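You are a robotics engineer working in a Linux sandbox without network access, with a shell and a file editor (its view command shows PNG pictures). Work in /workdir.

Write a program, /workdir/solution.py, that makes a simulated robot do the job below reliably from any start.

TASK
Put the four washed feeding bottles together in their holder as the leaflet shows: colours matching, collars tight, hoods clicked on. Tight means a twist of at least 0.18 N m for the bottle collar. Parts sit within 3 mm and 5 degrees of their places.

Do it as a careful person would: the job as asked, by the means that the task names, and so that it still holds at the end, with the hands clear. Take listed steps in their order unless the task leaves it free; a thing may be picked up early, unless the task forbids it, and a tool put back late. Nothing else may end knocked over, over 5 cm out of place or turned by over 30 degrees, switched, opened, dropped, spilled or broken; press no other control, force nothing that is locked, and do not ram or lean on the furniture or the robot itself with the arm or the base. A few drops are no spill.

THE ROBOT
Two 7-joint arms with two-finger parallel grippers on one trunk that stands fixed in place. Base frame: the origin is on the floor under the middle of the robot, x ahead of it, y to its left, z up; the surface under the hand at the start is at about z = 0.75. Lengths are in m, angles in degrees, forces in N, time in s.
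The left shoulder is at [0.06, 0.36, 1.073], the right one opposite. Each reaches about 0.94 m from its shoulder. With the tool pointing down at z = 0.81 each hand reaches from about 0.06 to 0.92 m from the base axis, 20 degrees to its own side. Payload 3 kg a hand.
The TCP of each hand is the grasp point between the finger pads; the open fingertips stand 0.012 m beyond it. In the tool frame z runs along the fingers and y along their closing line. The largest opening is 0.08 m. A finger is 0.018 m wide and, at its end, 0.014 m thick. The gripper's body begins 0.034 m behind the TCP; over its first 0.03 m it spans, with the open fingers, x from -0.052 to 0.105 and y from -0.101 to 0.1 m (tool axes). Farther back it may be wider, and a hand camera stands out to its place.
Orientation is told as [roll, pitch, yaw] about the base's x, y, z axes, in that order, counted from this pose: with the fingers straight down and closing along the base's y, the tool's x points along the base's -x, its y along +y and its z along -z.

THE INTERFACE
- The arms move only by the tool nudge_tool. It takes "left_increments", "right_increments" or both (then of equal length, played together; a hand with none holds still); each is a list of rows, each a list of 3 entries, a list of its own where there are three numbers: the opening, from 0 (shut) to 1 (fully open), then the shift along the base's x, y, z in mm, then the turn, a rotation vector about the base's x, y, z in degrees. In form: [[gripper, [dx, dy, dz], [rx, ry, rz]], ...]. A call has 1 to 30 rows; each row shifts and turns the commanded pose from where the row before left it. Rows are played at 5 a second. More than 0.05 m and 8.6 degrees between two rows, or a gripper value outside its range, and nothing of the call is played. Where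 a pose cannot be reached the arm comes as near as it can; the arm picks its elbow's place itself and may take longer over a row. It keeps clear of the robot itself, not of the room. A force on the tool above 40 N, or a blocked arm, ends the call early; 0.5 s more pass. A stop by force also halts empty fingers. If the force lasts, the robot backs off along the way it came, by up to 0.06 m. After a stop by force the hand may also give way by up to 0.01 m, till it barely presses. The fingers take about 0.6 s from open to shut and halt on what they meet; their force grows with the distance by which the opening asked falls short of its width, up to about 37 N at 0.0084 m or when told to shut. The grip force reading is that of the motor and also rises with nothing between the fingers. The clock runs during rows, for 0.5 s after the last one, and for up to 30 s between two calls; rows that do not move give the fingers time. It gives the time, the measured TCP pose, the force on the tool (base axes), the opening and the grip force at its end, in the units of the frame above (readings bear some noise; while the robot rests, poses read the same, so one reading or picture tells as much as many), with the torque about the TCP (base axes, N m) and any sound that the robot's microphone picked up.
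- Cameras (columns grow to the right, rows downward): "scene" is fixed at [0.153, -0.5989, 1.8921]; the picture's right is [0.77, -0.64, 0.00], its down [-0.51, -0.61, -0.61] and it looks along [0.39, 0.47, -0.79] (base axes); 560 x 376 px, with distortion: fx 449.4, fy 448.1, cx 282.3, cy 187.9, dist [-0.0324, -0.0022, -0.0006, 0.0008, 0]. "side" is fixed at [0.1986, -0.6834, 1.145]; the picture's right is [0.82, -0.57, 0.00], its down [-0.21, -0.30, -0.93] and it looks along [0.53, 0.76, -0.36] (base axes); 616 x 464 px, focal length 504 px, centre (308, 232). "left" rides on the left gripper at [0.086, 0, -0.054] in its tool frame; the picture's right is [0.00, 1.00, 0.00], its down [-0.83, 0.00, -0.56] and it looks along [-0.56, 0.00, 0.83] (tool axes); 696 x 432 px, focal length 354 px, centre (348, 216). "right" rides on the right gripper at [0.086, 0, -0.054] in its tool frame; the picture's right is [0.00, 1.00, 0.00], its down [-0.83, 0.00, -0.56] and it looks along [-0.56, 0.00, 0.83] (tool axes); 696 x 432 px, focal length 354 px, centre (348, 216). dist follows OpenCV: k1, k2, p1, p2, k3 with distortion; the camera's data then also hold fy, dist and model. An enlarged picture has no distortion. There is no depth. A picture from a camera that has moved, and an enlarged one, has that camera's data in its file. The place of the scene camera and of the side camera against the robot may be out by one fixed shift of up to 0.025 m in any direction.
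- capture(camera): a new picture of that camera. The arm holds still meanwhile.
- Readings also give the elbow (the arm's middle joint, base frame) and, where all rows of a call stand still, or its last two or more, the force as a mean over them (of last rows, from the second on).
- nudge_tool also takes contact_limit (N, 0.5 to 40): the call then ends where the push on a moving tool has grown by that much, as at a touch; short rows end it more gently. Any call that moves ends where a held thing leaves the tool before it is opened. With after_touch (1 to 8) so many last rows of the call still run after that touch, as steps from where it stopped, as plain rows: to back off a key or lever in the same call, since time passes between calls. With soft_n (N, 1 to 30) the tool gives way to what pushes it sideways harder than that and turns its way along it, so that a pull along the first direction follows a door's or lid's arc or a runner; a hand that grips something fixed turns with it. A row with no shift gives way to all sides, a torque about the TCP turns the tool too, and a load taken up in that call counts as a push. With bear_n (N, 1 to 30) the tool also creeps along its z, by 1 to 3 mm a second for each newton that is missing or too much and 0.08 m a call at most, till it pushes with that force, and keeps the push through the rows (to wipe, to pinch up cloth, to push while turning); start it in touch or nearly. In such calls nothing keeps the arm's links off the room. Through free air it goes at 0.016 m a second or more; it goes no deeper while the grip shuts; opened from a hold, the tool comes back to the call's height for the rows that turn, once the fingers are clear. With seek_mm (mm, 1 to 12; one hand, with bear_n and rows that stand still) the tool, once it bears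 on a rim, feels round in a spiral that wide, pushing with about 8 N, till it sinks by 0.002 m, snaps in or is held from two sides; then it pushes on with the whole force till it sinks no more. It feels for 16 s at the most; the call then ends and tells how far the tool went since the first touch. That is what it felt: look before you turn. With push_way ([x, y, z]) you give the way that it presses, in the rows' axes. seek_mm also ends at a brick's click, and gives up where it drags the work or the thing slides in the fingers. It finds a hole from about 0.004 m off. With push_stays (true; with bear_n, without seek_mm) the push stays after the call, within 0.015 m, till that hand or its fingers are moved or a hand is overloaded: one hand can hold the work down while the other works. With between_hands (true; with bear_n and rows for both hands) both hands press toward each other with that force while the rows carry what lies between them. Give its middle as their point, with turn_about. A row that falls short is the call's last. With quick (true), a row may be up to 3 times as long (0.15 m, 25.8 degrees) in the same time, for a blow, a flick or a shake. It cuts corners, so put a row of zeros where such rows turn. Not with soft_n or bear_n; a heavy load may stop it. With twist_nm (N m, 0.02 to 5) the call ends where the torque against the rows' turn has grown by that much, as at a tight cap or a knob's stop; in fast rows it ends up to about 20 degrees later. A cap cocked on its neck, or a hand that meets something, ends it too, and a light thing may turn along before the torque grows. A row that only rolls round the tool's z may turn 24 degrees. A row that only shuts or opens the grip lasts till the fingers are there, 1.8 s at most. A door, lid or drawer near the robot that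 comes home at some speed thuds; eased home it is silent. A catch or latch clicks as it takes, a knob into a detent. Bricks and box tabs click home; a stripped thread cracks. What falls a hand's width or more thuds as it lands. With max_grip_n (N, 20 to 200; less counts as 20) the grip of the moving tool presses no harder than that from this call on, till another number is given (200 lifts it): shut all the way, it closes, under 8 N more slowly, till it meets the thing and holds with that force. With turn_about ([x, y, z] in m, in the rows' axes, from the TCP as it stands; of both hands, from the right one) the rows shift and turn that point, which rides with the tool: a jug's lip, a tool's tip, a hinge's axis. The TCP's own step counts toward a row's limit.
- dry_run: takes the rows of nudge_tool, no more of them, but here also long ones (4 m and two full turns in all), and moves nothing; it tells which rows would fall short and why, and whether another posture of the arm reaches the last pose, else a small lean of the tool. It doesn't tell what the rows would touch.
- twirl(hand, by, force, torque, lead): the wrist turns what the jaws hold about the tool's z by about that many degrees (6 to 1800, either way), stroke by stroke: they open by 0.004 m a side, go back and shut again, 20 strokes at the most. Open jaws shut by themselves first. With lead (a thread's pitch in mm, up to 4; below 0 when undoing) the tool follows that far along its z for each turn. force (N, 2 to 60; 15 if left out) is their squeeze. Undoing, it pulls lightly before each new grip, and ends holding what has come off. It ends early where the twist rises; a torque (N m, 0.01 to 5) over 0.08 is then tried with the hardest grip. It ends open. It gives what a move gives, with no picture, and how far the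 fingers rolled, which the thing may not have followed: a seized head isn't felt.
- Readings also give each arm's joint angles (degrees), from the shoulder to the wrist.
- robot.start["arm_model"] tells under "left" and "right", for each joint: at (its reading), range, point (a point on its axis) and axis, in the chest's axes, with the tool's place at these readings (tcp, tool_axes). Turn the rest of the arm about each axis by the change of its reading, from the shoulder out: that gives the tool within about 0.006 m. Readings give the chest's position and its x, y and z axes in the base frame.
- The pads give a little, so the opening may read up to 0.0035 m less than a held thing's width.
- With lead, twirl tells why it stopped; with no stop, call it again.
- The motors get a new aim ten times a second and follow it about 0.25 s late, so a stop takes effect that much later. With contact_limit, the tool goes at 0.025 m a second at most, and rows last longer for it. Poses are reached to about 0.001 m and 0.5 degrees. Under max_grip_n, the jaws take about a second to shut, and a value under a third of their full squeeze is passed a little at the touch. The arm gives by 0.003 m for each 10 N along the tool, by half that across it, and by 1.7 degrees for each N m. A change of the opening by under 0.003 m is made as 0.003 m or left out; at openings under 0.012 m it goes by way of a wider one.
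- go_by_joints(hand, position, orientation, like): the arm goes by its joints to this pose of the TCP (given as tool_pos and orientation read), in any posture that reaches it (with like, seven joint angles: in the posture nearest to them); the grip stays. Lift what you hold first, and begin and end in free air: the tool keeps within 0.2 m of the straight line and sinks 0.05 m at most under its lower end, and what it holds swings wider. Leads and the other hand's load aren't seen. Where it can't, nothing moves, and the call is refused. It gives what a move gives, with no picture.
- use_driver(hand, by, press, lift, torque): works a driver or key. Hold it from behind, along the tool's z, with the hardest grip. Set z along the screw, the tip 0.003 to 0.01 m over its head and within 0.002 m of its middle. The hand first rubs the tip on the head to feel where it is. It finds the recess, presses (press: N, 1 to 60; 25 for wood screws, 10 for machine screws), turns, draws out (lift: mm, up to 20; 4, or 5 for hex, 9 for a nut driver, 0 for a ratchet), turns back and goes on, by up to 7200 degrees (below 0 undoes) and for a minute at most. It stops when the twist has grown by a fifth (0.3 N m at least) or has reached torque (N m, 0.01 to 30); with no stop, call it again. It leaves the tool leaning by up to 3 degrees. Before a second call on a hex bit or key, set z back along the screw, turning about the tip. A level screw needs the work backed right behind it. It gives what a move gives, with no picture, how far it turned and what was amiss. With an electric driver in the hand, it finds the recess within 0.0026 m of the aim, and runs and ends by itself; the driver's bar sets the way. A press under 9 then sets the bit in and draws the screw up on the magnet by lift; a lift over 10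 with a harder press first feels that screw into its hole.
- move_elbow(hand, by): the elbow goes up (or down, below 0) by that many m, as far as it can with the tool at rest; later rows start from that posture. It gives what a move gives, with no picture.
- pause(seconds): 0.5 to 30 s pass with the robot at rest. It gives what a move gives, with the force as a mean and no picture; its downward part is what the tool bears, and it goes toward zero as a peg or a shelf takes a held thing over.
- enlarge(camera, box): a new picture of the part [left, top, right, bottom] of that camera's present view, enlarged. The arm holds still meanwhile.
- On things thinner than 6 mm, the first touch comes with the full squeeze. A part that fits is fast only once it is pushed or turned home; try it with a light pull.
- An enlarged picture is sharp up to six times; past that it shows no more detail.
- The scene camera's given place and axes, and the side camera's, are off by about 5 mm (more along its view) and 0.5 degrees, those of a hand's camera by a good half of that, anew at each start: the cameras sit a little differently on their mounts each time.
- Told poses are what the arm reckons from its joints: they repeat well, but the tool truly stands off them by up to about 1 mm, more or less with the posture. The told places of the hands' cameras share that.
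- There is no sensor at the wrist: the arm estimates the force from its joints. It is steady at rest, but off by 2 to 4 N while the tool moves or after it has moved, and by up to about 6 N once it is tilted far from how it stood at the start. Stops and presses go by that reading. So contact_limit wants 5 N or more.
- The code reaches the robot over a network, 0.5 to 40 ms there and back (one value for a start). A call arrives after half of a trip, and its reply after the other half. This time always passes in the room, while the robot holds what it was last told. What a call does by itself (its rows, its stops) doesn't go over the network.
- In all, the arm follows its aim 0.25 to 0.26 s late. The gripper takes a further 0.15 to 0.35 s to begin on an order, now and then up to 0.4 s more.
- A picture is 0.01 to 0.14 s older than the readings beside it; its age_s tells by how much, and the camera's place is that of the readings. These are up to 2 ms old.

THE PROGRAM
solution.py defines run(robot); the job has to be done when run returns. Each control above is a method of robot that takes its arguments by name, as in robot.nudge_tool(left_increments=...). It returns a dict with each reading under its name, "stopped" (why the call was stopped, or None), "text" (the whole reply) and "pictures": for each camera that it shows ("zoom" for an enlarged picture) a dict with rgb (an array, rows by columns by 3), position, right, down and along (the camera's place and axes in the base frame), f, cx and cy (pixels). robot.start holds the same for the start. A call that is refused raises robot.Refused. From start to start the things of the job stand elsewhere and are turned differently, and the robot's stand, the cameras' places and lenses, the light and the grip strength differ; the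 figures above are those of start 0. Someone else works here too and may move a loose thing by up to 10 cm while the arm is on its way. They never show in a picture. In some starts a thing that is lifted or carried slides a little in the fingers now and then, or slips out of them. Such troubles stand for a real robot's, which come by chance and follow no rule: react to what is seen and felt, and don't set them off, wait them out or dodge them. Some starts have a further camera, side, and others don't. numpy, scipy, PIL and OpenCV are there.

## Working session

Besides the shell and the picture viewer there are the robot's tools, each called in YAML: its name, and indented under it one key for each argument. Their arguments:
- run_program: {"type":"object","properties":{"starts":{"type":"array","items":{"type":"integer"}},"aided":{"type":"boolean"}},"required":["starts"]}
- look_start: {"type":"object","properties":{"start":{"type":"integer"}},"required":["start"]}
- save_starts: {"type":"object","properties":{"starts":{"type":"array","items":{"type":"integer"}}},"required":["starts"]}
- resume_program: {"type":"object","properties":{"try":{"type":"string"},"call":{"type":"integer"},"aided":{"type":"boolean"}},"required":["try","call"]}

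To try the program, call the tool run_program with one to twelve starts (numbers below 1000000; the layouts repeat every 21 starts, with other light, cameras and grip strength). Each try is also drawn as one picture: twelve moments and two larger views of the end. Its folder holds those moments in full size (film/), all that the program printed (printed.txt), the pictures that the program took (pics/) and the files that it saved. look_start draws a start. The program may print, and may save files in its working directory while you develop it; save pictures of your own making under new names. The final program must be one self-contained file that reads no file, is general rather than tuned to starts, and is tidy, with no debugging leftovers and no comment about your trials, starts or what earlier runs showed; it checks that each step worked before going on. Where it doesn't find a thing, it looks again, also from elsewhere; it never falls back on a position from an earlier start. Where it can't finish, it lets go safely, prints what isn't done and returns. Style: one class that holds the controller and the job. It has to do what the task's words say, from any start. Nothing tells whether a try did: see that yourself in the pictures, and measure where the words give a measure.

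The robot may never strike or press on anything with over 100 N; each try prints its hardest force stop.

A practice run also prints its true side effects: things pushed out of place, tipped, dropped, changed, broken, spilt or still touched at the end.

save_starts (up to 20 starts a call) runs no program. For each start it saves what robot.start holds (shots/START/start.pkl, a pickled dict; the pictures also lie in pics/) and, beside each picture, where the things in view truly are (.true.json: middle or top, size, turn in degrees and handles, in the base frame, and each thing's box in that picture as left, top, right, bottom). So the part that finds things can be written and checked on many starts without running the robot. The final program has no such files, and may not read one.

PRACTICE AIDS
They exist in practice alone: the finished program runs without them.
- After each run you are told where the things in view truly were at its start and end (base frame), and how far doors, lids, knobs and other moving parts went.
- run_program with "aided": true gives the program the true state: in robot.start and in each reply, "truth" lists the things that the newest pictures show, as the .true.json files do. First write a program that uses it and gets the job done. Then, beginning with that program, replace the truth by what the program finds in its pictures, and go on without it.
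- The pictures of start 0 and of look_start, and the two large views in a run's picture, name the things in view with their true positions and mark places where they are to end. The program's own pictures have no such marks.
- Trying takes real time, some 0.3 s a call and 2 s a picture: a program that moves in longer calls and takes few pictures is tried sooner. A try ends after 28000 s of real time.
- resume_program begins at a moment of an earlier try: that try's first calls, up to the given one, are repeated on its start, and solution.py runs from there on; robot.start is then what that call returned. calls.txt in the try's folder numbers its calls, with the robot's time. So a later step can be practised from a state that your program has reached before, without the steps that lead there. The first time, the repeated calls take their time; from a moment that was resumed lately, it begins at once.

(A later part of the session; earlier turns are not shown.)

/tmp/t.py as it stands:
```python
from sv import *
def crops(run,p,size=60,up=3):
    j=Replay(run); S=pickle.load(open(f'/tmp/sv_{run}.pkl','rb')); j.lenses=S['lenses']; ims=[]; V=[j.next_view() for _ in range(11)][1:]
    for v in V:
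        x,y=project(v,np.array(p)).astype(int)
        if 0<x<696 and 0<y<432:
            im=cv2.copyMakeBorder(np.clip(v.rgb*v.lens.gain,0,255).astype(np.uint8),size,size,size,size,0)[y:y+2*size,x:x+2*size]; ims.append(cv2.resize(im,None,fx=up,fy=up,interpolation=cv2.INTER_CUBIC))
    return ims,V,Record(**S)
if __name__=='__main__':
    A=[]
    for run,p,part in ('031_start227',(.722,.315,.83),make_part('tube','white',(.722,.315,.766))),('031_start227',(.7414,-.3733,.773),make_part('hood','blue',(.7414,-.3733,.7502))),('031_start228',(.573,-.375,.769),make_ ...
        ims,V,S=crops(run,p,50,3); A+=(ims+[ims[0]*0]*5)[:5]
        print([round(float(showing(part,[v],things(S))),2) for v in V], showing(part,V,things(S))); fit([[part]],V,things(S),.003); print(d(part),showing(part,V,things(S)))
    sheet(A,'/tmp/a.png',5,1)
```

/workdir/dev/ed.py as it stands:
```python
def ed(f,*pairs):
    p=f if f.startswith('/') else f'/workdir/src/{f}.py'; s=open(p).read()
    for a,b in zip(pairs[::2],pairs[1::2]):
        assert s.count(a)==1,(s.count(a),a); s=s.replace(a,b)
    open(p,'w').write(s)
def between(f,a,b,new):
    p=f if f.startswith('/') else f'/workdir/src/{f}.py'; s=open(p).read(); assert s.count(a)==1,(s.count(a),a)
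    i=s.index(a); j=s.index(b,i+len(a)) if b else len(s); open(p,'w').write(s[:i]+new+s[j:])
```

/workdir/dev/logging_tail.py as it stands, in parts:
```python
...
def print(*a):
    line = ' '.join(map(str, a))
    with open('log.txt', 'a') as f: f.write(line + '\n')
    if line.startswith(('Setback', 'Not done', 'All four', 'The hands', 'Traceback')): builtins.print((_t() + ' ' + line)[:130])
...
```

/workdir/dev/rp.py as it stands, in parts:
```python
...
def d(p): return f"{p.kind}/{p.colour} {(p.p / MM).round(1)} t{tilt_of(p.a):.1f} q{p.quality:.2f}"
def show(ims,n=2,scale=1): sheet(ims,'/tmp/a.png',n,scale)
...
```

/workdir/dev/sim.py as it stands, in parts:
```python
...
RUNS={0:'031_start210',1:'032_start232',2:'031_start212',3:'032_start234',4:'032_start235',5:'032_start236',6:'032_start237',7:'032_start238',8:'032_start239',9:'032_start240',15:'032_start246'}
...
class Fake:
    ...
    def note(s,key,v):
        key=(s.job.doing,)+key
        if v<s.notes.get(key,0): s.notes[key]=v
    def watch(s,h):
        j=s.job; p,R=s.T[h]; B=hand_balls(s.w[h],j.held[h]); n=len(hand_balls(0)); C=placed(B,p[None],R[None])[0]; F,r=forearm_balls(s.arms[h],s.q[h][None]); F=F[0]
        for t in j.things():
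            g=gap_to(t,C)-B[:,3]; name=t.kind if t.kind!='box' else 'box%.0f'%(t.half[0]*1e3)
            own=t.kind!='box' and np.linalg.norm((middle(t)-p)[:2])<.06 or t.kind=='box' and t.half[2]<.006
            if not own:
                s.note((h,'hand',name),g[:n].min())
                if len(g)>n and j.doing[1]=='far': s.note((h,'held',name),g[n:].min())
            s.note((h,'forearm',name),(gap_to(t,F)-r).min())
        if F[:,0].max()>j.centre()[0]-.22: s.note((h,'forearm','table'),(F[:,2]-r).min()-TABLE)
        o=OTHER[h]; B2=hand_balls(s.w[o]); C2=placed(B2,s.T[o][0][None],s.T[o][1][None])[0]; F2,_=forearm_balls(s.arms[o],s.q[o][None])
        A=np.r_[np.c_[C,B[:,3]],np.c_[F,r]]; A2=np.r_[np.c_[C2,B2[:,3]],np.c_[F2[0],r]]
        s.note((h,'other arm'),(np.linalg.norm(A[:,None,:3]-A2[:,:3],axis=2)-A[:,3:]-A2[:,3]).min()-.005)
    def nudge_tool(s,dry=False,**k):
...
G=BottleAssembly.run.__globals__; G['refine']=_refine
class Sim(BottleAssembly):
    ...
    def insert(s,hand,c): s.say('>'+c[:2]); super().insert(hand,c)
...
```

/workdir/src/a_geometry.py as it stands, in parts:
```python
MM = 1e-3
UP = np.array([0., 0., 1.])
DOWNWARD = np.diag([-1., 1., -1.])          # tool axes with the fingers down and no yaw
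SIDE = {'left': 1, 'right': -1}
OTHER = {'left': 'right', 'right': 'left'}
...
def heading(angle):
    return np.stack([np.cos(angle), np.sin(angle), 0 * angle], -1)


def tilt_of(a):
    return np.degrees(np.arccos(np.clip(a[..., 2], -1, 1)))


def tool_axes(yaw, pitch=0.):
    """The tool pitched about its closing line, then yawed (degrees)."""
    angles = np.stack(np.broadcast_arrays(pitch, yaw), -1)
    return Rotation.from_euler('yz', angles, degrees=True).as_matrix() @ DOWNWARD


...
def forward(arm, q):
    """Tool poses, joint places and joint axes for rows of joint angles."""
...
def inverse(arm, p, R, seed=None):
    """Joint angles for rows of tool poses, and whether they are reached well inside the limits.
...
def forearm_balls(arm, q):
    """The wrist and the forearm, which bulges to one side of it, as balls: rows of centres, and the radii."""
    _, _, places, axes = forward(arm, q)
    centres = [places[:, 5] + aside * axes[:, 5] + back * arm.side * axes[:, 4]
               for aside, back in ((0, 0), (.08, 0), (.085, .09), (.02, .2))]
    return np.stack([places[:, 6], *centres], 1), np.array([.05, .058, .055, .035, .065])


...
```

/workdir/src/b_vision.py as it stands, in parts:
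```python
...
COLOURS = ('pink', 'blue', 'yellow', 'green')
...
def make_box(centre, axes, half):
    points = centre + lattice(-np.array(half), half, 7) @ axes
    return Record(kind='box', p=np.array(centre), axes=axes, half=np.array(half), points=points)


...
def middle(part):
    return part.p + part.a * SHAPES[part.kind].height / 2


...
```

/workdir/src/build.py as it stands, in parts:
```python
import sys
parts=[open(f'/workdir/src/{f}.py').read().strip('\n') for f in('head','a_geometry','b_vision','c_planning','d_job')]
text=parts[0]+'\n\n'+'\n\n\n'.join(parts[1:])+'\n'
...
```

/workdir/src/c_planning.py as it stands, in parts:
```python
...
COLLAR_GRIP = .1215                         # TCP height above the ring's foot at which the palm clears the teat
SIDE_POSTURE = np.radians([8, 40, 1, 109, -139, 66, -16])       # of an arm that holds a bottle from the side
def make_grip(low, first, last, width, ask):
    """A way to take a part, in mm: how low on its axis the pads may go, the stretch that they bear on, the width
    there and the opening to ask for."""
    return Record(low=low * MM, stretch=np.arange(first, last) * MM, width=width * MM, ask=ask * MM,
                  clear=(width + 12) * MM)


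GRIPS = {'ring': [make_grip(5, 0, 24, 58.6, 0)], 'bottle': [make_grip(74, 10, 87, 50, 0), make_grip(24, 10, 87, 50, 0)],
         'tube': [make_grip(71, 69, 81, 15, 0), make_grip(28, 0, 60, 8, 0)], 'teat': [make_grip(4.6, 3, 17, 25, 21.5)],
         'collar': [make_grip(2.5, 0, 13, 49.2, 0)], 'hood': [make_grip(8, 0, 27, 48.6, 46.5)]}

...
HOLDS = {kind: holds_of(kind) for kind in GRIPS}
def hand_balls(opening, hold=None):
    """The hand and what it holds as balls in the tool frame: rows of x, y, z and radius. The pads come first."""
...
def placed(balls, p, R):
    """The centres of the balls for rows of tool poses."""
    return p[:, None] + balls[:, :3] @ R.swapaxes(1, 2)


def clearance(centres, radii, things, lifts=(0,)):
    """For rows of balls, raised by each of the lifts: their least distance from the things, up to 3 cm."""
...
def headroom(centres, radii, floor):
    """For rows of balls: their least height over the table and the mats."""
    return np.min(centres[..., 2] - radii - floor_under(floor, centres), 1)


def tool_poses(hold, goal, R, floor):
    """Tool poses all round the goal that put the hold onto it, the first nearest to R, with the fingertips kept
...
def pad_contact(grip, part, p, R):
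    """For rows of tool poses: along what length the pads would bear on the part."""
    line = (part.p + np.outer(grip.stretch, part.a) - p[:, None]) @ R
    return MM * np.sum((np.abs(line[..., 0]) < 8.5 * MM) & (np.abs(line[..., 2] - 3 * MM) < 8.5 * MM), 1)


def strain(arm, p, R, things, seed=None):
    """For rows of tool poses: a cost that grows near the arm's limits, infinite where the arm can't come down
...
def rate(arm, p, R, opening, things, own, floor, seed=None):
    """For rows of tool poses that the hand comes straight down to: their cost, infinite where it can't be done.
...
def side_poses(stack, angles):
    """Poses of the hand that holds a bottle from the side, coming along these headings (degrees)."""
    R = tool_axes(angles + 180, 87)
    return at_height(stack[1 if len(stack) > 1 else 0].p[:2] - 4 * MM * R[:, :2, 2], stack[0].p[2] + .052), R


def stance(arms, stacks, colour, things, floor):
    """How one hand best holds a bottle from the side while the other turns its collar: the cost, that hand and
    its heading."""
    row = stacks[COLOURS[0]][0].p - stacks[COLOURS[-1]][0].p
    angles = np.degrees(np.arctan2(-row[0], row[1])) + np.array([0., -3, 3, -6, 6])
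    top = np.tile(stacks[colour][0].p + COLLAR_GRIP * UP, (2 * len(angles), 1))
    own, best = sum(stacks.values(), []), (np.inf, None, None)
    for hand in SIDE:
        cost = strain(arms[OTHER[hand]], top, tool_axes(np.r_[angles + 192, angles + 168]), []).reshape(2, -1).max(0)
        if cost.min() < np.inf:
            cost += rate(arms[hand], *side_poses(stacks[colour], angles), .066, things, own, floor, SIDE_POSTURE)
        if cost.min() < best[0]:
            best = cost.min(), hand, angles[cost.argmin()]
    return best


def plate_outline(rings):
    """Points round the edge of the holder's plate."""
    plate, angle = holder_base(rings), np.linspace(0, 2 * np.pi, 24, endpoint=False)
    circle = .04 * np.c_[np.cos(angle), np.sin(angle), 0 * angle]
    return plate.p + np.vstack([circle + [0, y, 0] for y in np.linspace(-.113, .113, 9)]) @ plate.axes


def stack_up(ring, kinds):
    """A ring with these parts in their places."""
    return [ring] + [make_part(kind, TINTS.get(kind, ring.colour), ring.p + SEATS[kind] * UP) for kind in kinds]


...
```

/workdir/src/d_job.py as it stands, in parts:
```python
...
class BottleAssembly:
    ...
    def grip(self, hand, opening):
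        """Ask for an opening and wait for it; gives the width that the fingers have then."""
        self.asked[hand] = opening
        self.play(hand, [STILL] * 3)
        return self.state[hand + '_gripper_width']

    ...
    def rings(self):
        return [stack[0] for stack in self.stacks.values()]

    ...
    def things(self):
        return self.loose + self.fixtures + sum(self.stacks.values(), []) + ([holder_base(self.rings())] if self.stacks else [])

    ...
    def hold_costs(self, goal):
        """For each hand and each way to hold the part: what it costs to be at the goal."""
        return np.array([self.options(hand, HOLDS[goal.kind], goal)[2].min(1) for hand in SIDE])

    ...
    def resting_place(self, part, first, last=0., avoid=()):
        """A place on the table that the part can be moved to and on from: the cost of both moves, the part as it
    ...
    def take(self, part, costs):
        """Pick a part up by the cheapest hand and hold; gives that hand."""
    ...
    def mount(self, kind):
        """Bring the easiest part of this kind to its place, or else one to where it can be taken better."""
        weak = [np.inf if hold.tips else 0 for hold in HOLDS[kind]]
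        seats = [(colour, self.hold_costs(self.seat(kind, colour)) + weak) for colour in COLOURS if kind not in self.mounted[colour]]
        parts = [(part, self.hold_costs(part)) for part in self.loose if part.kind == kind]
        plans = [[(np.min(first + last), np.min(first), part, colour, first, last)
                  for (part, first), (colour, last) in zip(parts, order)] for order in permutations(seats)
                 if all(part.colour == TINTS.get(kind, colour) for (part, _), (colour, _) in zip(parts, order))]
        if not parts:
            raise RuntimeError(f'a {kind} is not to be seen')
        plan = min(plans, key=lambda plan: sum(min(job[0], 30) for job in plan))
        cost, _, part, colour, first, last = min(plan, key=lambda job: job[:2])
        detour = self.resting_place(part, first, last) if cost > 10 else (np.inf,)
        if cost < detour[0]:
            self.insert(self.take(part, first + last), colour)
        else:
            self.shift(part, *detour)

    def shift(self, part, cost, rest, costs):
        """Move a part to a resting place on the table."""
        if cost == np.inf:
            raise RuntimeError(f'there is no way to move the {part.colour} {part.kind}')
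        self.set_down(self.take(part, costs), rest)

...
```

```bash
cd /workdir; cat > /tmp/e.py <<'E'
from ed import *
ed('a_geometry',"for aside, back in ((0, 0), (.08, 0), (.085, .09), (.02, .2))]","for aside, back in ((0, 0), (.08, 0), (.085, .09), (.02, .2), (0, .29))]",
"np.array([.05, .058, .055, .035, .065])","np.array([.05, .058, .055, .035, .062, .065])")
between('c_planning','def stance(','def plate_outline(','''def stance(arms, stacks, colour, things, floor):
    """How one hand best holds a bottle from the side while the other turns its collar: the cost, that hand and
    its heading."""
    row = stacks[COLOURS[0]][0].p - stacks[COLOURS[-1]][0].p
    angles = np.degrees(np.arctan2(-row[0], row[1])) + np.array([0., -3, 3, -6, 6])
    side, own, best = side_poses(stacks[colour], angles), sum(stacks.values(), []), (np.inf, None, None)
    top = np.tile(stacks[colour][0].p + COLLAR_GRIP * UP, (2 * len(angles), 1)), tool_axes(np.r_[angles + 192, angles + 168])
    for hand in SIDE:
        steady, turning = arms[hand], arms[OTHER[hand]]
        cost = strain(turning, *top, []).reshape(2, -1).max(0)
        if cost.min() < np.inf:
            cost += rate(steady, *side, .066, things, own, floor, SIDE_POSTURE)
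        if cost.min() < np.inf:
            below, radii = forearm_balls(steady, inverse(steady, *side, SIDE_POSTURE)[0])
            above = forearm_balls(turning, inverse(turning, *top)[0][:len(angles)])[0]
            gap = np.min(np.linalg.norm(below[:, None] - above[:, :, None], axis=3) - radii - radii[:, None], (1, 2))
            cost += (.015 / np.maximum(gap, MM)) ** 2
        if cost.min() < best[0]:
            best = cost.min(), hand, angles[cost.argmin()]
    return best


''')
ed('d_job','''        detour = self.resting_place(part, first, last) if cost > 10 else (np.inf,)
        if cost < detour[0]:
            self.insert(self.take(part, first + last), colour)
        else:
            self.shift(part, *detour)
''','''        if first.min() == np.inf:
            return self.make_way(part)
        detour = self.resting_place(part, first, last) if cost > 10 else (np.inf,)
        if cost < detour[0]:
            self.insert(self.take(part, first + last), colour)
        else:
            self.shift(part, *detour)

    def make_way(self, part):
        """Move another part away that keeps the hands from this one."""
        loose, others = self.loose, [other for other in self.loose if other is not part]
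        others.sort(key=lambda other: np.linalg.norm(other.p - part.p))
        try:
            for other in [None] + others:       # put the others back one by one, until the way is shut
                self.loose = [part] + others[:1 + [id(thing) for thing in others].index(id(other))] if other else [part]
                if self.hold_costs(part).min() == np.inf:
                    break
        finally:
            self.loose = loose
        if not other:
            raise RuntimeError(f'the {part.colour} {part.kind} is out of reach')
        self.shift(other, *self.resting_place(other, self.hold_costs(other), avoid=[make_box(part.p, np.eye(3), (.35, .2, .1))]))
''')
ed('/workdir/dev/sim.py',"""        s.note((h,'other arm'),""","""        s.note((h,'other arm',f'z{p[2]:.1f}',f'z{s.T[o][0][2]:.1f}'),""")
E
./py /tmp/e.py; (./py dev/sim.py 0 6 > /tmp/o1 2>&1 & ./py dev/sim.py 4 9 > /tmp/o2 2>&1; wait); cat /tmp/o1 /tmp/o2 | sed "s/('[a-z_/0-9]*', '[a-z]*', 'right', '[a-z]*', 'box1000', -[0-9]*),\? \?//g"
```

```text
L0 left 0 robot 1268s calls 642 cpu 68 | L:bl 0°c2.1 ROOM [  0. -10.] 0 
  bottle | L:bl 0°c1.0 >bl 0°c1.0 | L:pi 0°c1.0 >pi 0°c1.0 | L:ye 0°c1.0 >ye 0°c1.0 | L:gr 0°c1.0 >gr 0°c1.0 
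  tube | L:wh(79) 34°c2.2 >bl 45°c2.7 | L:wh(78) J 48°c3.6 >ye 30°c2.5 | L:wh(78) 34°c2.2 >pi 45°c4.9 | L:wh(79) 21°c3.0 RELAY(0.50,0.09) 10°c1.5 | L:wh(78) 34°c2.2 >gr 45°c2.7 
  teat | L:am 1°c1.5 >bl 0°c1.4 | R:am 0°c1.4 >gr 0°c1.4 | L:am 8°c1.4 >pi 15°c1.5 | R:am J 16°c1.6 >ye 15°c1.5 
  collar | R:gr 0°c1.0 >gr 0°c1.1 | R:ye J 6°c1.2 >ye 15°c1.2 | L:pi J 1°c1.4 >pi 0°c1.0 | R:bl J 0°c1.0 RELAY(0.49,0.12) 0°c1.2 | R:bl* 45°c2.8 RELAY(0.55,0.18) 45°c3.6 | L:bl 0°c1.2 >bl 0°c1.0 
  tightening | L:bl J 0°c1.1 RELAY(0.77,0.12) 0°c1.0 J | ye by right c1.3 | gr by right c1.3 | bl by right c1.3 | pi by right c2.1 
  hood J | L:bl 0°c1.0 >bl 0°c1.0 | R:gr J 1°c1.0 >gr 0°c1.0 | R:ye 10°c1.3 >ye 0°c1.1 | R:pi 31°c1.6 >pi J 30°c4.0
  NOTES [('collar/blue', 'far', 'right', 'other arm', 'z1.1', 'z1.1', -10), ('hood/pink', 'near', 'right', 'short', -14), ]
L6 left 17 robot 234s calls 120 cpu 26 
  bottle | L:ye 0°c1.0 >ye 0°c1.0 | L:pi 0°c1.1 >pi 0°c1.0 | L:gr 0°c1.2 >gr 0°c1.3 | L:bl 15°c1.4 >bl 15°c1.3 
  tube | L:wh 0°c1.4 >ye 0°c1.4 | L:wh(77) 23°c2.2 >pi 60°c3.7 | R:wh(78) J 49°c5.9 >gr 30°c2.5 !!! the white tube is out of reach J !!! the white tube is out of reach !!! the white tube is out of reach GAVE UP
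  NOTES []
L4 left 0 robot 1174s calls 585 cpu 68 
  bottle | L:ye 0°c1.0 >ye 0°c1.0 | L:gr 0°c1.0 >gr 0°c1.0 | L:pi 15°c1.4 >pi 15°c1.2 | L:bl 15°c1.5 >bl 15°c1.1 
  tube | L:wh(86) 56°c3.5 >ye 30°c2.5 | L:wh(78) J 34°c2.1 >gr 45°c4.9 | L:wh(78) !!! the left hand has no room at the white tube | L:wh(78) J 24°c3.8 >pi 60°c3.7 | L:wh(78) 30°c2.7 RELAY(0.47,-0.02) 27°c1.7 | L:wh(78) 48°c2.9 >bl 30°c2.5 
  teat | R:am 1°c1.5 >bl 0°c1.4 | R:am 15°c1.5 >ye 15°c1.6 | R:am 1°c1.7 >pi 0°c1.8 | R:am 15°c2.3 >gr 15°c1.5 
  collar | R:bl 1°c1.0 >bl 0°c1.0 | R:gr J 1°c1.0 >gr 0°c1.1 | R:pi 1°c1.1 >pi 0°c1.5 | R:ye J 15°c1.5 >ye 15°c1.1 
  tightening J J J | pi by right c1.3 | bl by right c1.3 | ye by right c1.5 J J | gr by left c1.9 
  hood J | R:ye 0°c1.0 >ye 0°c1.0 | R:bl 1°c1.0 >bl 0°c1.0 | R:pi 1°c1.0 >pi 0°c1.4 | R:gr 14°c1.3 >gr 15°c1.1
  NOTES [('tighten3', 'near', 'right', 'other arm', 'z1.0', 'z1.1', -14), ('tighten3', 'near', 'right', 'other arm', 'z1.1', 'z1.1', -12)]
L9 left 18 robot 210s calls 111 cpu 27 | L:bl 0°c2.2 ROOM [  0. -10.] 8 
  bottle | L:pi 0°c1.0 >pi 0°c1.0 | L:bl 0°c1.0 >bl 0°c1.0 | L:ye 15°c1.1 >ye 15°c1.3 | L:gr 15°c1.1 >gr 15°c2.3 
  tube | L:wh(78) J 34°c2.2 >bl 45°c2.7 | L:wh 0°c3.6 >pi 0°c1.4 !!! the white tube is out of reach !!! the white tube is out of reach !!! the white tube is out of reach GAVE UP
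  NOTES [('tube/white', 'far', 'left', 'short', -112)]
```

```bash
cd /workdir; cat > /tmp/t6.py <<'E'
from sim import *
sys.path.insert(0,'/tmp')
from t import crops
np.set_printoptions(precision=3,suppress=True,linewidth=160)
def name(t): return f'{t.kind}{t.p.round(2)}'
def why(j,goal,hand,lim=-.008):
    arm=j.arms[hand]; others=[t for t in j.things() if t is not goal]; floor=j.floor; out=[]
    for h in HOLDS[goal.kind]:
        p,R,raised=tool_poses(h,goal,DOWNWARD,floor); tilt=tilt_of(-R[...,2]); balls=hand_balls(h.grip.clear); lifts=(0,.01,.022,.036,.052,.07)
        C=placed(balls,p,R); G=np.array([clearance(C,balls[:,3],[t],lifts) for t in others]); gap=G.min(0); own=clearance(C,balls[:,3],[goal],lifts); hr=headroom(C,balls[:,3],floor)
        q,reached=inverse(arm,p,R); t,now,_,_=forward(arm,q); miss=np.linalg.norm(t-p,axis=1); con=pad_contact(h.grip,goal,p,R); F,r=forearm_balls(arm,q); fg=clearance(F,r,others)
        sc=np.minimum(np.minimum(np.minimum(gap,fg),own+.006),4*hr).clip(None,.008)-miss-(tilt>78)-.01*((con<.0045)&(raised>0))
        for k in np.flatnonzero(sc>lim): out.append((sc[k],f'{hand} w{h.grip.width} slant {np.degrees(np.arctan2(h.a[0],-h.a[2])):.0f} tilt {tilt[k]:.0f} gap {gap[k]/MM:.1f} {name(others[G[:,k].argmin()])} own {own[k]/MM:.1f} fore {fg[k]/MM:.0f} head {hr[k]/MM:.1f} miss {miss[k]/MM:.1f} raised {raised[k]/MM:.1f} con {con[k]/MM:.0f} {np.degrees(q[k]).round()}'))
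    for s,l in sorted(out)[::-1][:6]: print('   ',l)
if __name__=='__main__':
  A=[]
  for L,xy in (6,(.544,.181)),(9,(.749,.22)),(9,(.906,.189)):
    j=Sim(L); goal=min([p for p in j.loose if p.kind=='tube'],key=lambda p:np.linalg.norm(middle(p)[:2]-xy)); j.loose=[goal]; print(L,d(goal),goal.a,[name(b) for b in j.blocks],j.rings()[0].p)
    print(' empty holder',j.hold_costs(goal).min()); why(j,goal,'left')
    j.stacks={c:stack_up(k[0],('bottle',)) for c,k in j.stacks.items()}; print(' full',j.hold_costs(goal).min()); why(j,goal,'left')
    A+=(crops(RUNS[L],middle(goal),110,1.6)[0]*4)[:4]
  show(A,4)
E
./py /tmp/t6.py
```

```text
6 tube/white [542.6 141.8 756.5] t73.0 q0.51 [0.019 0.956 0.292] ['box[0.42 0.2  0.79]', 'box[0.5  0.2  0.79]', 'box[0.58 0.2  0.79]', 'box[0.66 0.2  0.79]'] [0.541 0.088 0.76 ]
 empty holder inf
    left w0.008 slant 105 tilt 36 gap 0.1 box[0.58 0.2  0.79] own 2.0 fore 23 head 2.0 miss 0.0 raised 13.0 con 6 [ 28.  38.  -1. 109. -21.  66. -49.]
    left w0.008 slant 105 tilt 34 gap -0.7 box[0.58 0.2  0.79] own 2.0 fore 24 head 2.0 miss 0.0 raised 11.6 con 10 [ 31.  30.  -3. 126. -55.  41. -16.]
    left w0.015 slant 45 tilt 36 gap -1.6 box[0.58 0.2  0.79] own -1.0 fore 20 head 2.0 miss 0.0 raised 3.6 con 7 [   5.   31.    2.  121.   40.   53. -101.]
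    left w0.015 slant -45 tilt 33 gap -2.5 box[0.58 0.2  0.79] own 2.0 fore 20 head 2.0 miss 0.0 raised 1.4 con 8 [  6.  30.   2. 125.  43.  46.  72.]
    left w0.008 slant 105 tilt 32 gap -2.6 box[0.58 0.2  0.79] own 3.0 fore 25 head 2.0 miss 0.0 raised 7.6 con 17 [ 29.  33.  -2. 119. -35.  51. -36.]
    left w0.015 slant -30 tilt 46 gap -3.1 box[0.58 0.2  0.79] own 2.0 fore 30 head 1.7 miss 0.0 raised 2.7 con 6 [  1.  32.   3. 124.  57.  55.  62.]
 full inf
    left w0.015 slant 45 tilt 36 gap -1.6 box[0.58 0.2  0.79] own -1.0 fore 20 head 2.0 miss 0.0 raised 3.6 con 7 [   5.   31.    2.  121.   40.   53. -101.]
    left w0.015 slant -45 tilt 33 gap -2.5 box[0.58 0.2  0.79] own 2.0 fore 20 head 2.0 miss 0.0 raised 1.4 con 8 [  6.  30.   2. 125.  43.  46.  72.]
    left w0.015 slant -30 tilt 46 gap -3.1 box[0.58 0.2  0.79] own 2.0 fore 30 head 1.7 miss 0.0 raised 2.7 con 6 [  1.  32.   3. 124.  57.  55.  62.]
    left w0.015 slant 45 tilt 30 gap -3.6 box[0.58 0.2  0.79] own 2.0 fore 20 head 3.7 miss 0.0 raised 0.0 con 7 [   7.   28.    3.  128.   48.   39. -117.]
    left w0.015 slant -45 tilt 28 gap -4.5 box[0.58 0.2  0.79] own 2.0 fore 22 head 6.5 miss 0.0 raised 0.0 con 7 [  8.  27.   4. 131.  54.  34.  54.]
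    left w0.015 slant -30 tilt 46 gap -4.8 box[0.58 0.2  0.79] own 2.0 fore 30 head 2.0 miss 0.0 raised 2.1 con 6 [  2.  27.   5. 133.  89.  40.  -1.]
9 tube/white [724.3 252.  762.7] t77.8 q0.65 [ 0.62  -0.755  0.212] ['box[0.82 0.21 0.79]', 'box[0.74 0.2  0.79]', 'box[0.66 0.2  0.79]', 'box[0.58 0.19 0.79]'] [0.74  0.095 0.76 ]
 empty holder inf
    left w0.015 slant 60 tilt 22 gap -4.8 box[0.82 0.21 0.79] own 2.0 fore 19 head 2.2 miss 0.0 raised 0.0 con 6 [  18.   63.   -1.   63.  -22.   65. -195.]
    left w0.015 slant -75 tilt 13 gap -6.1 box[0.74 0.2  0.79] own 2.0 fore 7 head 4.3 miss 0.0 raised 0.0 con 7 [ 16.  54.  -1.  81. -16.  41. -20.]
    left w0.015 slant -60 tilt 25 gap -7.0 ring[0.74 0.1  0.76] own 2.0 fore 20 head 2.0 miss 0.0 raised 1.6 con 6 [ 20.  61.  -2.  66. -26.  63. -11.]
 full inf
9 tube/white [885.8 223.4 754.3] t78.5 q0.56 [ 0.513 -0.835  0.2  ] ['box[0.82 0.21 0.79]', 'box[0.74 0.2  0.79]', 'box[0.66 0.2  0.79]', 'box[0.58 0.19 0.79]'] [0.74  0.095 0.76 ]
 empty holder inf
    left w0.008 slant -90 tilt 24 gap 2.0 box[0.82 0.21 0.79] own 2.0 fore 3 head 2.0 miss 0.0 raised 11.6 con 17 [ 12.  79.  -1.  41. -10.  37. -37.]
    left w0.008 slant 90 tilt 27 gap 2.2 box[0.82 0.21 0.79] own 1.0 fore -0 head 2.0 miss 0.1 raised 12.5 con 17 [   6.   78.   12.   44.  -33.   35. -195.]
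 full inf
    left w0.008 slant -90 tilt 24 gap 2.0 box[0.82 0.21 0.79] own 2.0 fore 3 head 2.0 miss 0.0 raised 11.6 con 17 [ 12.  79.  -1.  41. -10.  37. -37.]
    left w0.008 slant 90 tilt 27 gap 2.2 box[0.82 0.21 0.79] own 1.0 fore -0 head 2.0 miss 0.1 raised 12.5 con 17 [   6.   78.   12.   44.  -33.   35. -195.]
```

View /tmp/a.png

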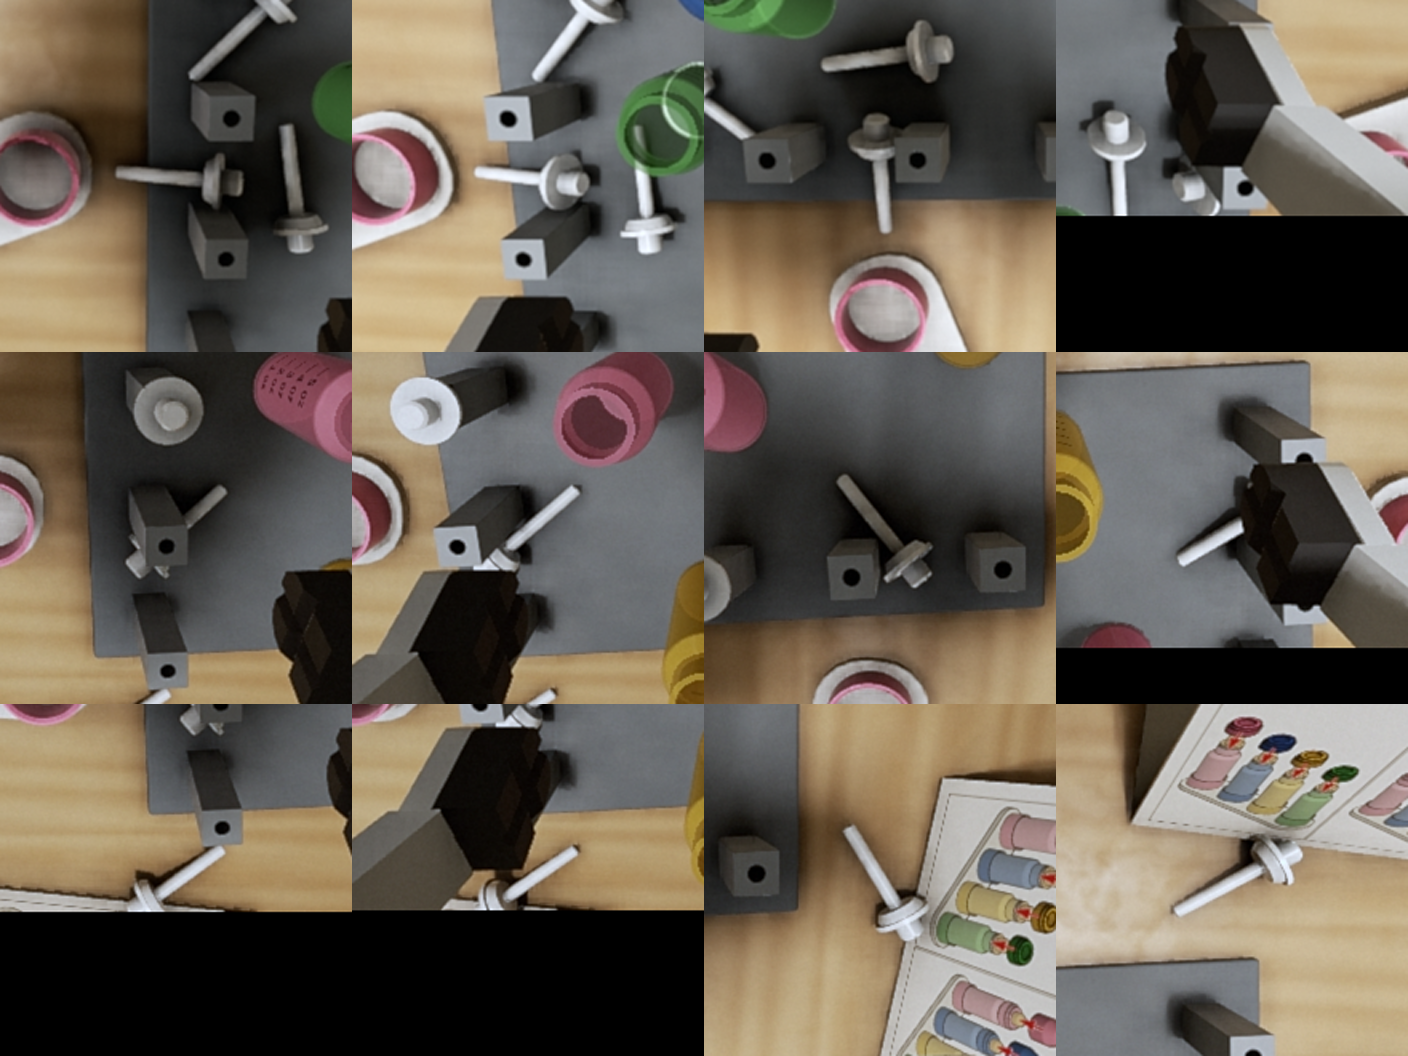

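```bash
cd /workdir; cat > /tmp/e.py <<'E'
from ed import *
ed('c_planning',"""         'tube': [make_grip(71, 69, 81, 15, 0), make_grip(28, 0, 60, 8, 0)], 'teat': [make_grip(4.6, 3, 17, 25, 21.5)],
""","""         'tube': [make_grip(71, 69, 81, 15, 0), make_grip(28, 0, 60, 8, 0), make_grip(0, 0, 60, 8, 0)],
         'teat': [make_grip(4.6, 3, 17, 25, 21.5)],
""")
E
./py /tmp/e.py; sed -i "s/w{h.grip.width} slant/low{h.grip.low} slant/; s/A+=(crops.*//; s/  show(A,4)//" /tmp/t6.py; ./py /tmp/t6.py
```

```text
6 tube/white [542.6 141.8 756.5] t73.0 q0.51 [0.019 0.956 0.292] ['box[0.42 0.2  0.79]', 'box[0.5  0.2  0.79]', 'box[0.58 0.2  0.79]', 'box[0.66 0.2  0.79]'] [0.541 0.088 0.76 ]
 empty holder 5.232193681188287
    left low0.0 slant 75 tilt 2 gap 8.3 box[ 0.58 -0.02  0.76] own 6.0 fore 15 head 2.0 miss 0.0 raised 12.2 con 7 [ 24.  29.  -0. 129.  -3.  24. -65.]
    left low0.0 slant 90 tilt 17 gap 7.4 box[ 0.58 -0.02  0.76] own 6.0 fore 30 head 2.0 miss 0.0 raised 10.6 con 17 [ 28.  32.  -2. 123. -23.  37. -45.]
    left low0.0 slant -75 tilt 2 gap 2.6 box[0.58 0.2  0.79] own 6.0 fore 15 head 2.0 miss 0.0 raised 11.8 con 9 [ 35.  30. -10. 130.   9.  22. 105.]
    left low0.0 slant -90 tilt 17 gap 2.0 ring[0.57 0.02 0.76] own 6.0 fore 30 head 2.0 miss 0.1 raised 10.3 con 17 [ 56.  35. -27. 126.  -0.  30. 105.]
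    left low0.028 slant 105 tilt 36 gap 0.1 box[0.58 0.2  0.79] own 2.0 fore 23 head 2.0 miss 0.0 raised 13.0 con 6 [ 28.  38.  -1. 109. -21.  66. -49.]
    left low0.028 slant 105 tilt 34 gap -0.7 box[0.58 0.2  0.79] own 2.0 fore 24 head 2.0 miss 0.0 raised 11.6 con 10 [ 31.  30.  -3. 126. -55.  41. -16.]
 full inf
    left low0.07100000000000001 slant 45 tilt 36 gap -1.6 box[0.58 0.2  0.79] own -1.0 fore 20 head 2.0 miss 0.0 raised 3.6 con 7 [   5.   31.    2.  121.   40.   53. -101.]
    left low0.07100000000000001 slant -45 tilt 33 gap -2.5 box[0.58 0.2  0.79] own 2.0 fore 20 head 2.0 miss 0.0 raised 1.4 con 8 [  6.  30.   2. 125.  43.  46.  72.]
    left low0.07100000000000001 slant -30 tilt 46 gap -3.1 box[0.58 0.2  0.79] own 2.0 fore 30 head 1.7 miss 0.0 raised 2.7 con 6 [  1.  32.   3. 124.  57.  55.  62.]
    left low0.07100000000000001 slant 45 tilt 30 gap -3.6 box[0.58 0.2  0.79] own 2.0 fore 20 head 3.7 miss 0.0 raised 0.0 con 7 [   7.   28.    3.  128.   48.   39. -117.]
    left low0.07100000000000001 slant -45 tilt 28 gap -4.5 box[0.58 0.2  0.79] own 2.0 fore 22 head 6.5 miss 0.0 raised 0.0 con 7 [  8.  27.   4. 131.  54.  34.  54.]
    left low0.07100000000000001 slant -30 tilt 46 gap -4.8 box[0.58 0.2  0.79] own 2.0 fore 30 head 2.0 miss 0.0 raised 2.1 con 6 [  2.  27.   5. 133.  89.  40.  -1.]
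9 tube/white [724.3 252.  762.7] t77.8 q0.65 [ 0.62  -0.755  0.212] ['box[0.82 0.21 0.79]', 'box[0.74 0.2  0.79]', 'box[0.66 0.2  0.79]', 'box[0.58 0.19 0.79]'] [0.74  0.095 0.76 ]
 empty holder inf
    left low0.0 slant -90 tilt 27 gap 10.9 box[0.74 0.2  0.79] own 1.0 fore 30 head 2.0 miss 0.0 raised 17.6 con 0 [  3.  52.   2.  83.  28.  59. -67.]
    left low0.0 slant 90 tilt 28 gap 9.3 box[0.82 0.21 0.79] own 1.0 fore 30 head 2.0 miss 0.2 raised 18.0 con 0 [ -12.   54.   20.   83.   11.   57. -195.]
    left low0.0 slant -105 tilt 32 gap 5.6 box[0.74 0.2  0.79] own 2.0 fore 30 head 2.0 miss 0.0 raised 15.6 con 0 [  2.  46.   4.  96.  47.  40. -83.]
    left low0.07100000000000001 slant 60 tilt 22 gap -4.8 box[0.82 0.21 0.79] own 2.0 fore 19 head 2.2 miss 0.0 raised 0.0 con 6 [  18.   63.   -1.   63.  -22.   65. -195.]
    left low0.0 slant 105 tilt 36 gap 6.3 box[0.74 0.2  0.79] own -1.0 fore 30 head 2.0 miss 0.4 raised 17.9 con 0 [ -14.   51.   21.   93.   29.   44. -195.]
    left low0.07100000000000001 slant -75 tilt 13 gap -6.1 box[0.74 0.2  0.79] own 2.0 fore 7 head 4.3 miss 0.0 raised 0.0 con 7 [ 16.  54.  -1.  81. -16.  41. -20.]
 full inf
    left low0.0 slant -90 tilt 27 gap 10.9 box[0.74 0.2  0.79] own 1.0 fore 30 head 2.0 miss 0.0 raised 17.6 con 0 [  3.  52.   2.  83.  28.  59. -67.]
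    left low0.0 slant 90 tilt 28 gap 9.3 box[0.82 0.21 0.79] own 1.0 fore 30 head 2.0 miss 0.2 raised 18.0 con 0 [ -12.   54.   20.   83.   11.   57. -195.]
    left low0.0 slant -105 tilt 32 gap 5.6 box[0.74 0.2  0.79] own 2.0 fore 30 head 2.0 miss 0.0 raised 15.6 con 0 [  2.  46.   4.  96.  47.  40. -83.]
    left low0.0 slant 105 tilt 36 gap 6.3 box[0.74 0.2  0.79] own -1.0 fore 30 head 2.0 miss 0.4 raised 17.9 con 0 [ -14.   51.   21.   93.   29.   44. -195.]
    left low0.0 slant 75 tilt 8 gap -7.5 box[0.74 0.2  0.79] own 5.0 fore 9 head 2.0 miss 0.0 raised 10.3 con 14 [  -9.   53.   22.   86.  -18.   53. -195.]
    left low0.0 slant 120 tilt 47 gap 3.0 box[0.74 0.2  0.79] own -1.0 fore 30 head 1.3 miss 0.6 raised 16.9 con 0 [ -10.   48.   16.   97.   59.   41. -195.]
9 tube/white [885.8 223.4 754.3] t78.5 q0.56 [ 0.513 -0.835  0.2  ] ['box[0.82 0.21 0.79]', 'box[0.74 0.2  0.79]', 'box[0.66 0.2  0.79]', 'box[0.58 0.19 0.79]'] [0.74  0.095 0.76 ]
 empty holder inf
    left low0.028 slant -90 tilt 24 gap 2.0 box[0.82 0.21 0.79] own 2.0 fore 3 head 2.0 miss 0.0 raised 11.6 con 17 [ 12.  79.  -1.  41. -10.  37. -37.]
    left low0.028 slant 90 tilt 27 gap 2.2 box[0.82 0.21 0.79] own 1.0 fore -0 head 2.0 miss 0.1 raised 12.5 con 17 [   6.   78.   12.   44.  -33.   35. -195.]
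 full inf
    left low0.028 slant -90 tilt 24 gap 2.0 box[0.82 0.21 0.79] own 2.0 fore 3 head 2.0 miss 0.0 raised 11.6 con 17 [ 12.  79.  -1.  41. -10.  37. -37.]
    left low0.028 slant 90 tilt 27 gap 2.2 box[0.82 0.21 0.79] own 1.0 fore -0 head 2.0 miss 0.1 raised 12.5 con 17 [   6.   78.   12.   44.  -33.   35. -195.]
```

```bash
cd /workdir && ls && wc -l src/*.py && cat src/head.py src/a_geometry.py
```

```text
dev
pics
py
runs
shots
solution.py
src
start0
  121 src/a_geometry.py
  611 src/b_vision.py
    6 src/build.py
  233 src/c_planning.py
  755 src/d_job.py
   10 src/head.py
 1736 total
from contextlib import suppress
from itertools import permutations
from types import SimpleNamespace as Record

import cv2
import numpy as np
from scipy import ndimage
from scipy.linalg import block_diag
from scipy.spatial.transform import Rotation

MM = 1e-3
UP = np.array([0., 0., 1.])
DOWNWARD = np.diag([-1., 1., -1.])          # tool axes with the fingers down and no yaw
SIDE = {'left': 1, 'right': -1}
OTHER = {'left': 'right', 'right': 'left'}


def unit(v):
    v = np.asarray(v, float)
    return v / (np.linalg.norm(v, axis=-1, keepdims=True) + 1e-12)


def turn(rotvec):
    return Rotation.from_rotvec(rotvec).as_matrix()


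def rotvec(R):
    return Rotation.from_matrix(R).as_rotvec()


def least_turn(a, b):
    """The smallest rotation that takes the direction a to b."""
    return turn(unit(np.cross(a, b) + 1e-9 * across(a)[0]) * np.arccos(np.clip(a @ b, -1, 1)))


def angle_between(R, Q):
    return np.degrees(np.linalg.norm(rotvec(R @ Q.swapaxes(-1, -2)), axis=-1))


def across(a):
    """Two unit vectors square to a and to each other."""
    e = unit(np.cross(a, [0, 1, 0] if abs(a[1]) < .9 else [1, 0, 0]))
    return np.array([e, np.cross(a, e)])


def heading(angle):
    return np.stack([np.cos(angle), np.sin(angle), 0 * angle], -1)


def tilt_of(a):
    return np.degrees(np.arccos(np.clip(a[..., 2], -1, 1)))


def tool_axes(yaw, pitch=0.):
    """The tool pitched about its closing line, then yawed (degrees)."""
    angles = np.stack(np.broadcast_arrays(pitch, yaw), -1)
    return Rotation.from_euler('yz', angles, degrees=True).as_matrix() @ DOWNWARD


def make_arm(start, hand):
    model = start['arm_model'][hand]
    axes, origin = np.array(start['chest axes']), np.array(start['chest position'])
    return Record(side=SIDE[hand], rest=np.radians(model['at']), limits=np.radians(model['range']),
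                  axis=unit(np.array(model['axis']) @ axes), point=np.array(model['point']) @ axes + origin,
                  tcp=np.array(model['tcp']) @ axes + origin, R=turn(rotvec((np.array(model['tool_axes']) @ axes).T)))


def forward(arm, q):
    """Tool poses, joint places and joint axes for rows of joint angles."""
    R, t, places, axes = np.tile(np.eye(3), (len(q), 1, 1)), np.zeros((len(q), 3)), [], []
    for axis, point, angle in zip(arm.axis, arm.point, (q - arm.rest).T):
        places.append(R @ point + t)
        axes.append(R @ axis)
        R = R @ turn(angle[:, None] * axis)
        t = places[-1] - R @ point
    return R @ arm.tcp + t, R @ arm.R, np.stack(places, 1), np.stack(axes, 1)


def bearing(arm, p):
    return np.arctan2(p[..., 1] - arm.point[0, 1], p[..., 0] - arm.point[0, 0])


def lean_and_yaw(arm, p, R):
    """Split a tool pose into a lean from the vertical and a yaw that the wrist can take without wrapping round."""
    z = R[..., 2]
    lean = unit(np.cross(-UP, z)) * np.arccos(np.clip(-z[..., 2:], -1, 1))
    x = (turn(-lean) @ R)[..., 0]
    middle = bearing(arm, p) + arm.side * arm.limits[6].mean()
    return lean, middle + (np.arctan2(-x[..., 1], -x[..., 0]) - middle + np.pi) % (2 * np.pi) - np.pi


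def inverse(arm, p, R, seed=None):
    """Joint angles for rows of tool poses, and whether they are reached well inside the limits.
    The seed is the posture to keep near, its first angle counted from the tool's bearing."""
    q = np.tile(np.radians([0., 25, 0, 100, 0, 55, 0]) if seed is None else seed, (len(p), 1))
    q[:, 0] -= arm.side * bearing(arm, p)
    if seed is None:
        q[:, 6] = arm.side * (lean_and_yaw(arm, p, R)[1] - bearing(arm, p))
    low, high = (arm.limits + np.radians([[8, -8]] * 3 + [[27, -8]] + [[8, -8]] * 2 + [[14, -14]])).T
    ease = np.array([1, 1, .3, 1, 1, 1, 1])
    for _ in range(30):
        t, now, places, axes = forward(arm, q)
        miss = np.c_[p - t, .2 * rotvec(R @ now.swapaxes(1, 2))]
        J = np.concatenate([np.cross(axes, t[:, None] - places), .2 * axes], 2) * ease[:, None]
        step = ease * (J @ np.linalg.solve(J.swapaxes(1, 2) @ J + 1e-4 * np.eye(6), miss[..., None]))[..., 0]
        q = np.clip(q + step / np.maximum(1, np.abs(step).max(1, keepdims=True) / .3), low, high)
    return q, np.linalg.norm(miss, axis=1) < .5 * MM


def forearm_balls(arm, q):
    """The wrist and the forearm, which bulges to one side of it, as balls: rows of centres, and the radii."""
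    _, _, places, axes = forward(arm, q)
    centres = [places[:, 5] + aside * axes[:, 5] + back * arm.side * axes[:, 4]
               for aside, back in ((0, 0), (.08, 0), (.085, .09), (.02, .2), (0, .29))]
    return np.stack([places[:, 6], *centres], 1), np.array([.05, .058, .055, .035, .062, .065])


def stretch(arm, p, R):
    """The least distance that the wrist can have from the shoulder at these tool poses."""
    way, z = p - .207 * R[..., 2] - arm.point[1], R[..., 2]
    return np.hypot(np.sum(way * z, -1), np.linalg.norm(np.cross(way, z), axis=-1) - .088)


def glide(arm, start, end, count):
    """Tool poses that lead from start to end, the wrist turning the way that it can and keeping off the shoulder."""
    (lean0, yaw0), (lean1, yaw1) = lean_and_yaw(arm, *start), lean_and_yaw(arm, *end)
    s, way = np.linspace(0, 1, count)[:, None], end[0] - start[0]
    p, R = start[0] + s * way, turn(lean0 + s * (lean1 - lean0)) @ turn((yaw0 + s * (yaw1 - yaw0)) * UP) @ DOWNWARD
    far = stretch(arm, p, R)
    bow = np.maximum(min(far[0], far[-1], .33) - far, 0) * min(10 * np.linalg.norm(way[:2]), 1.3)
    return p + bow[:, None] * heading(bearing(arm, p)), R
```

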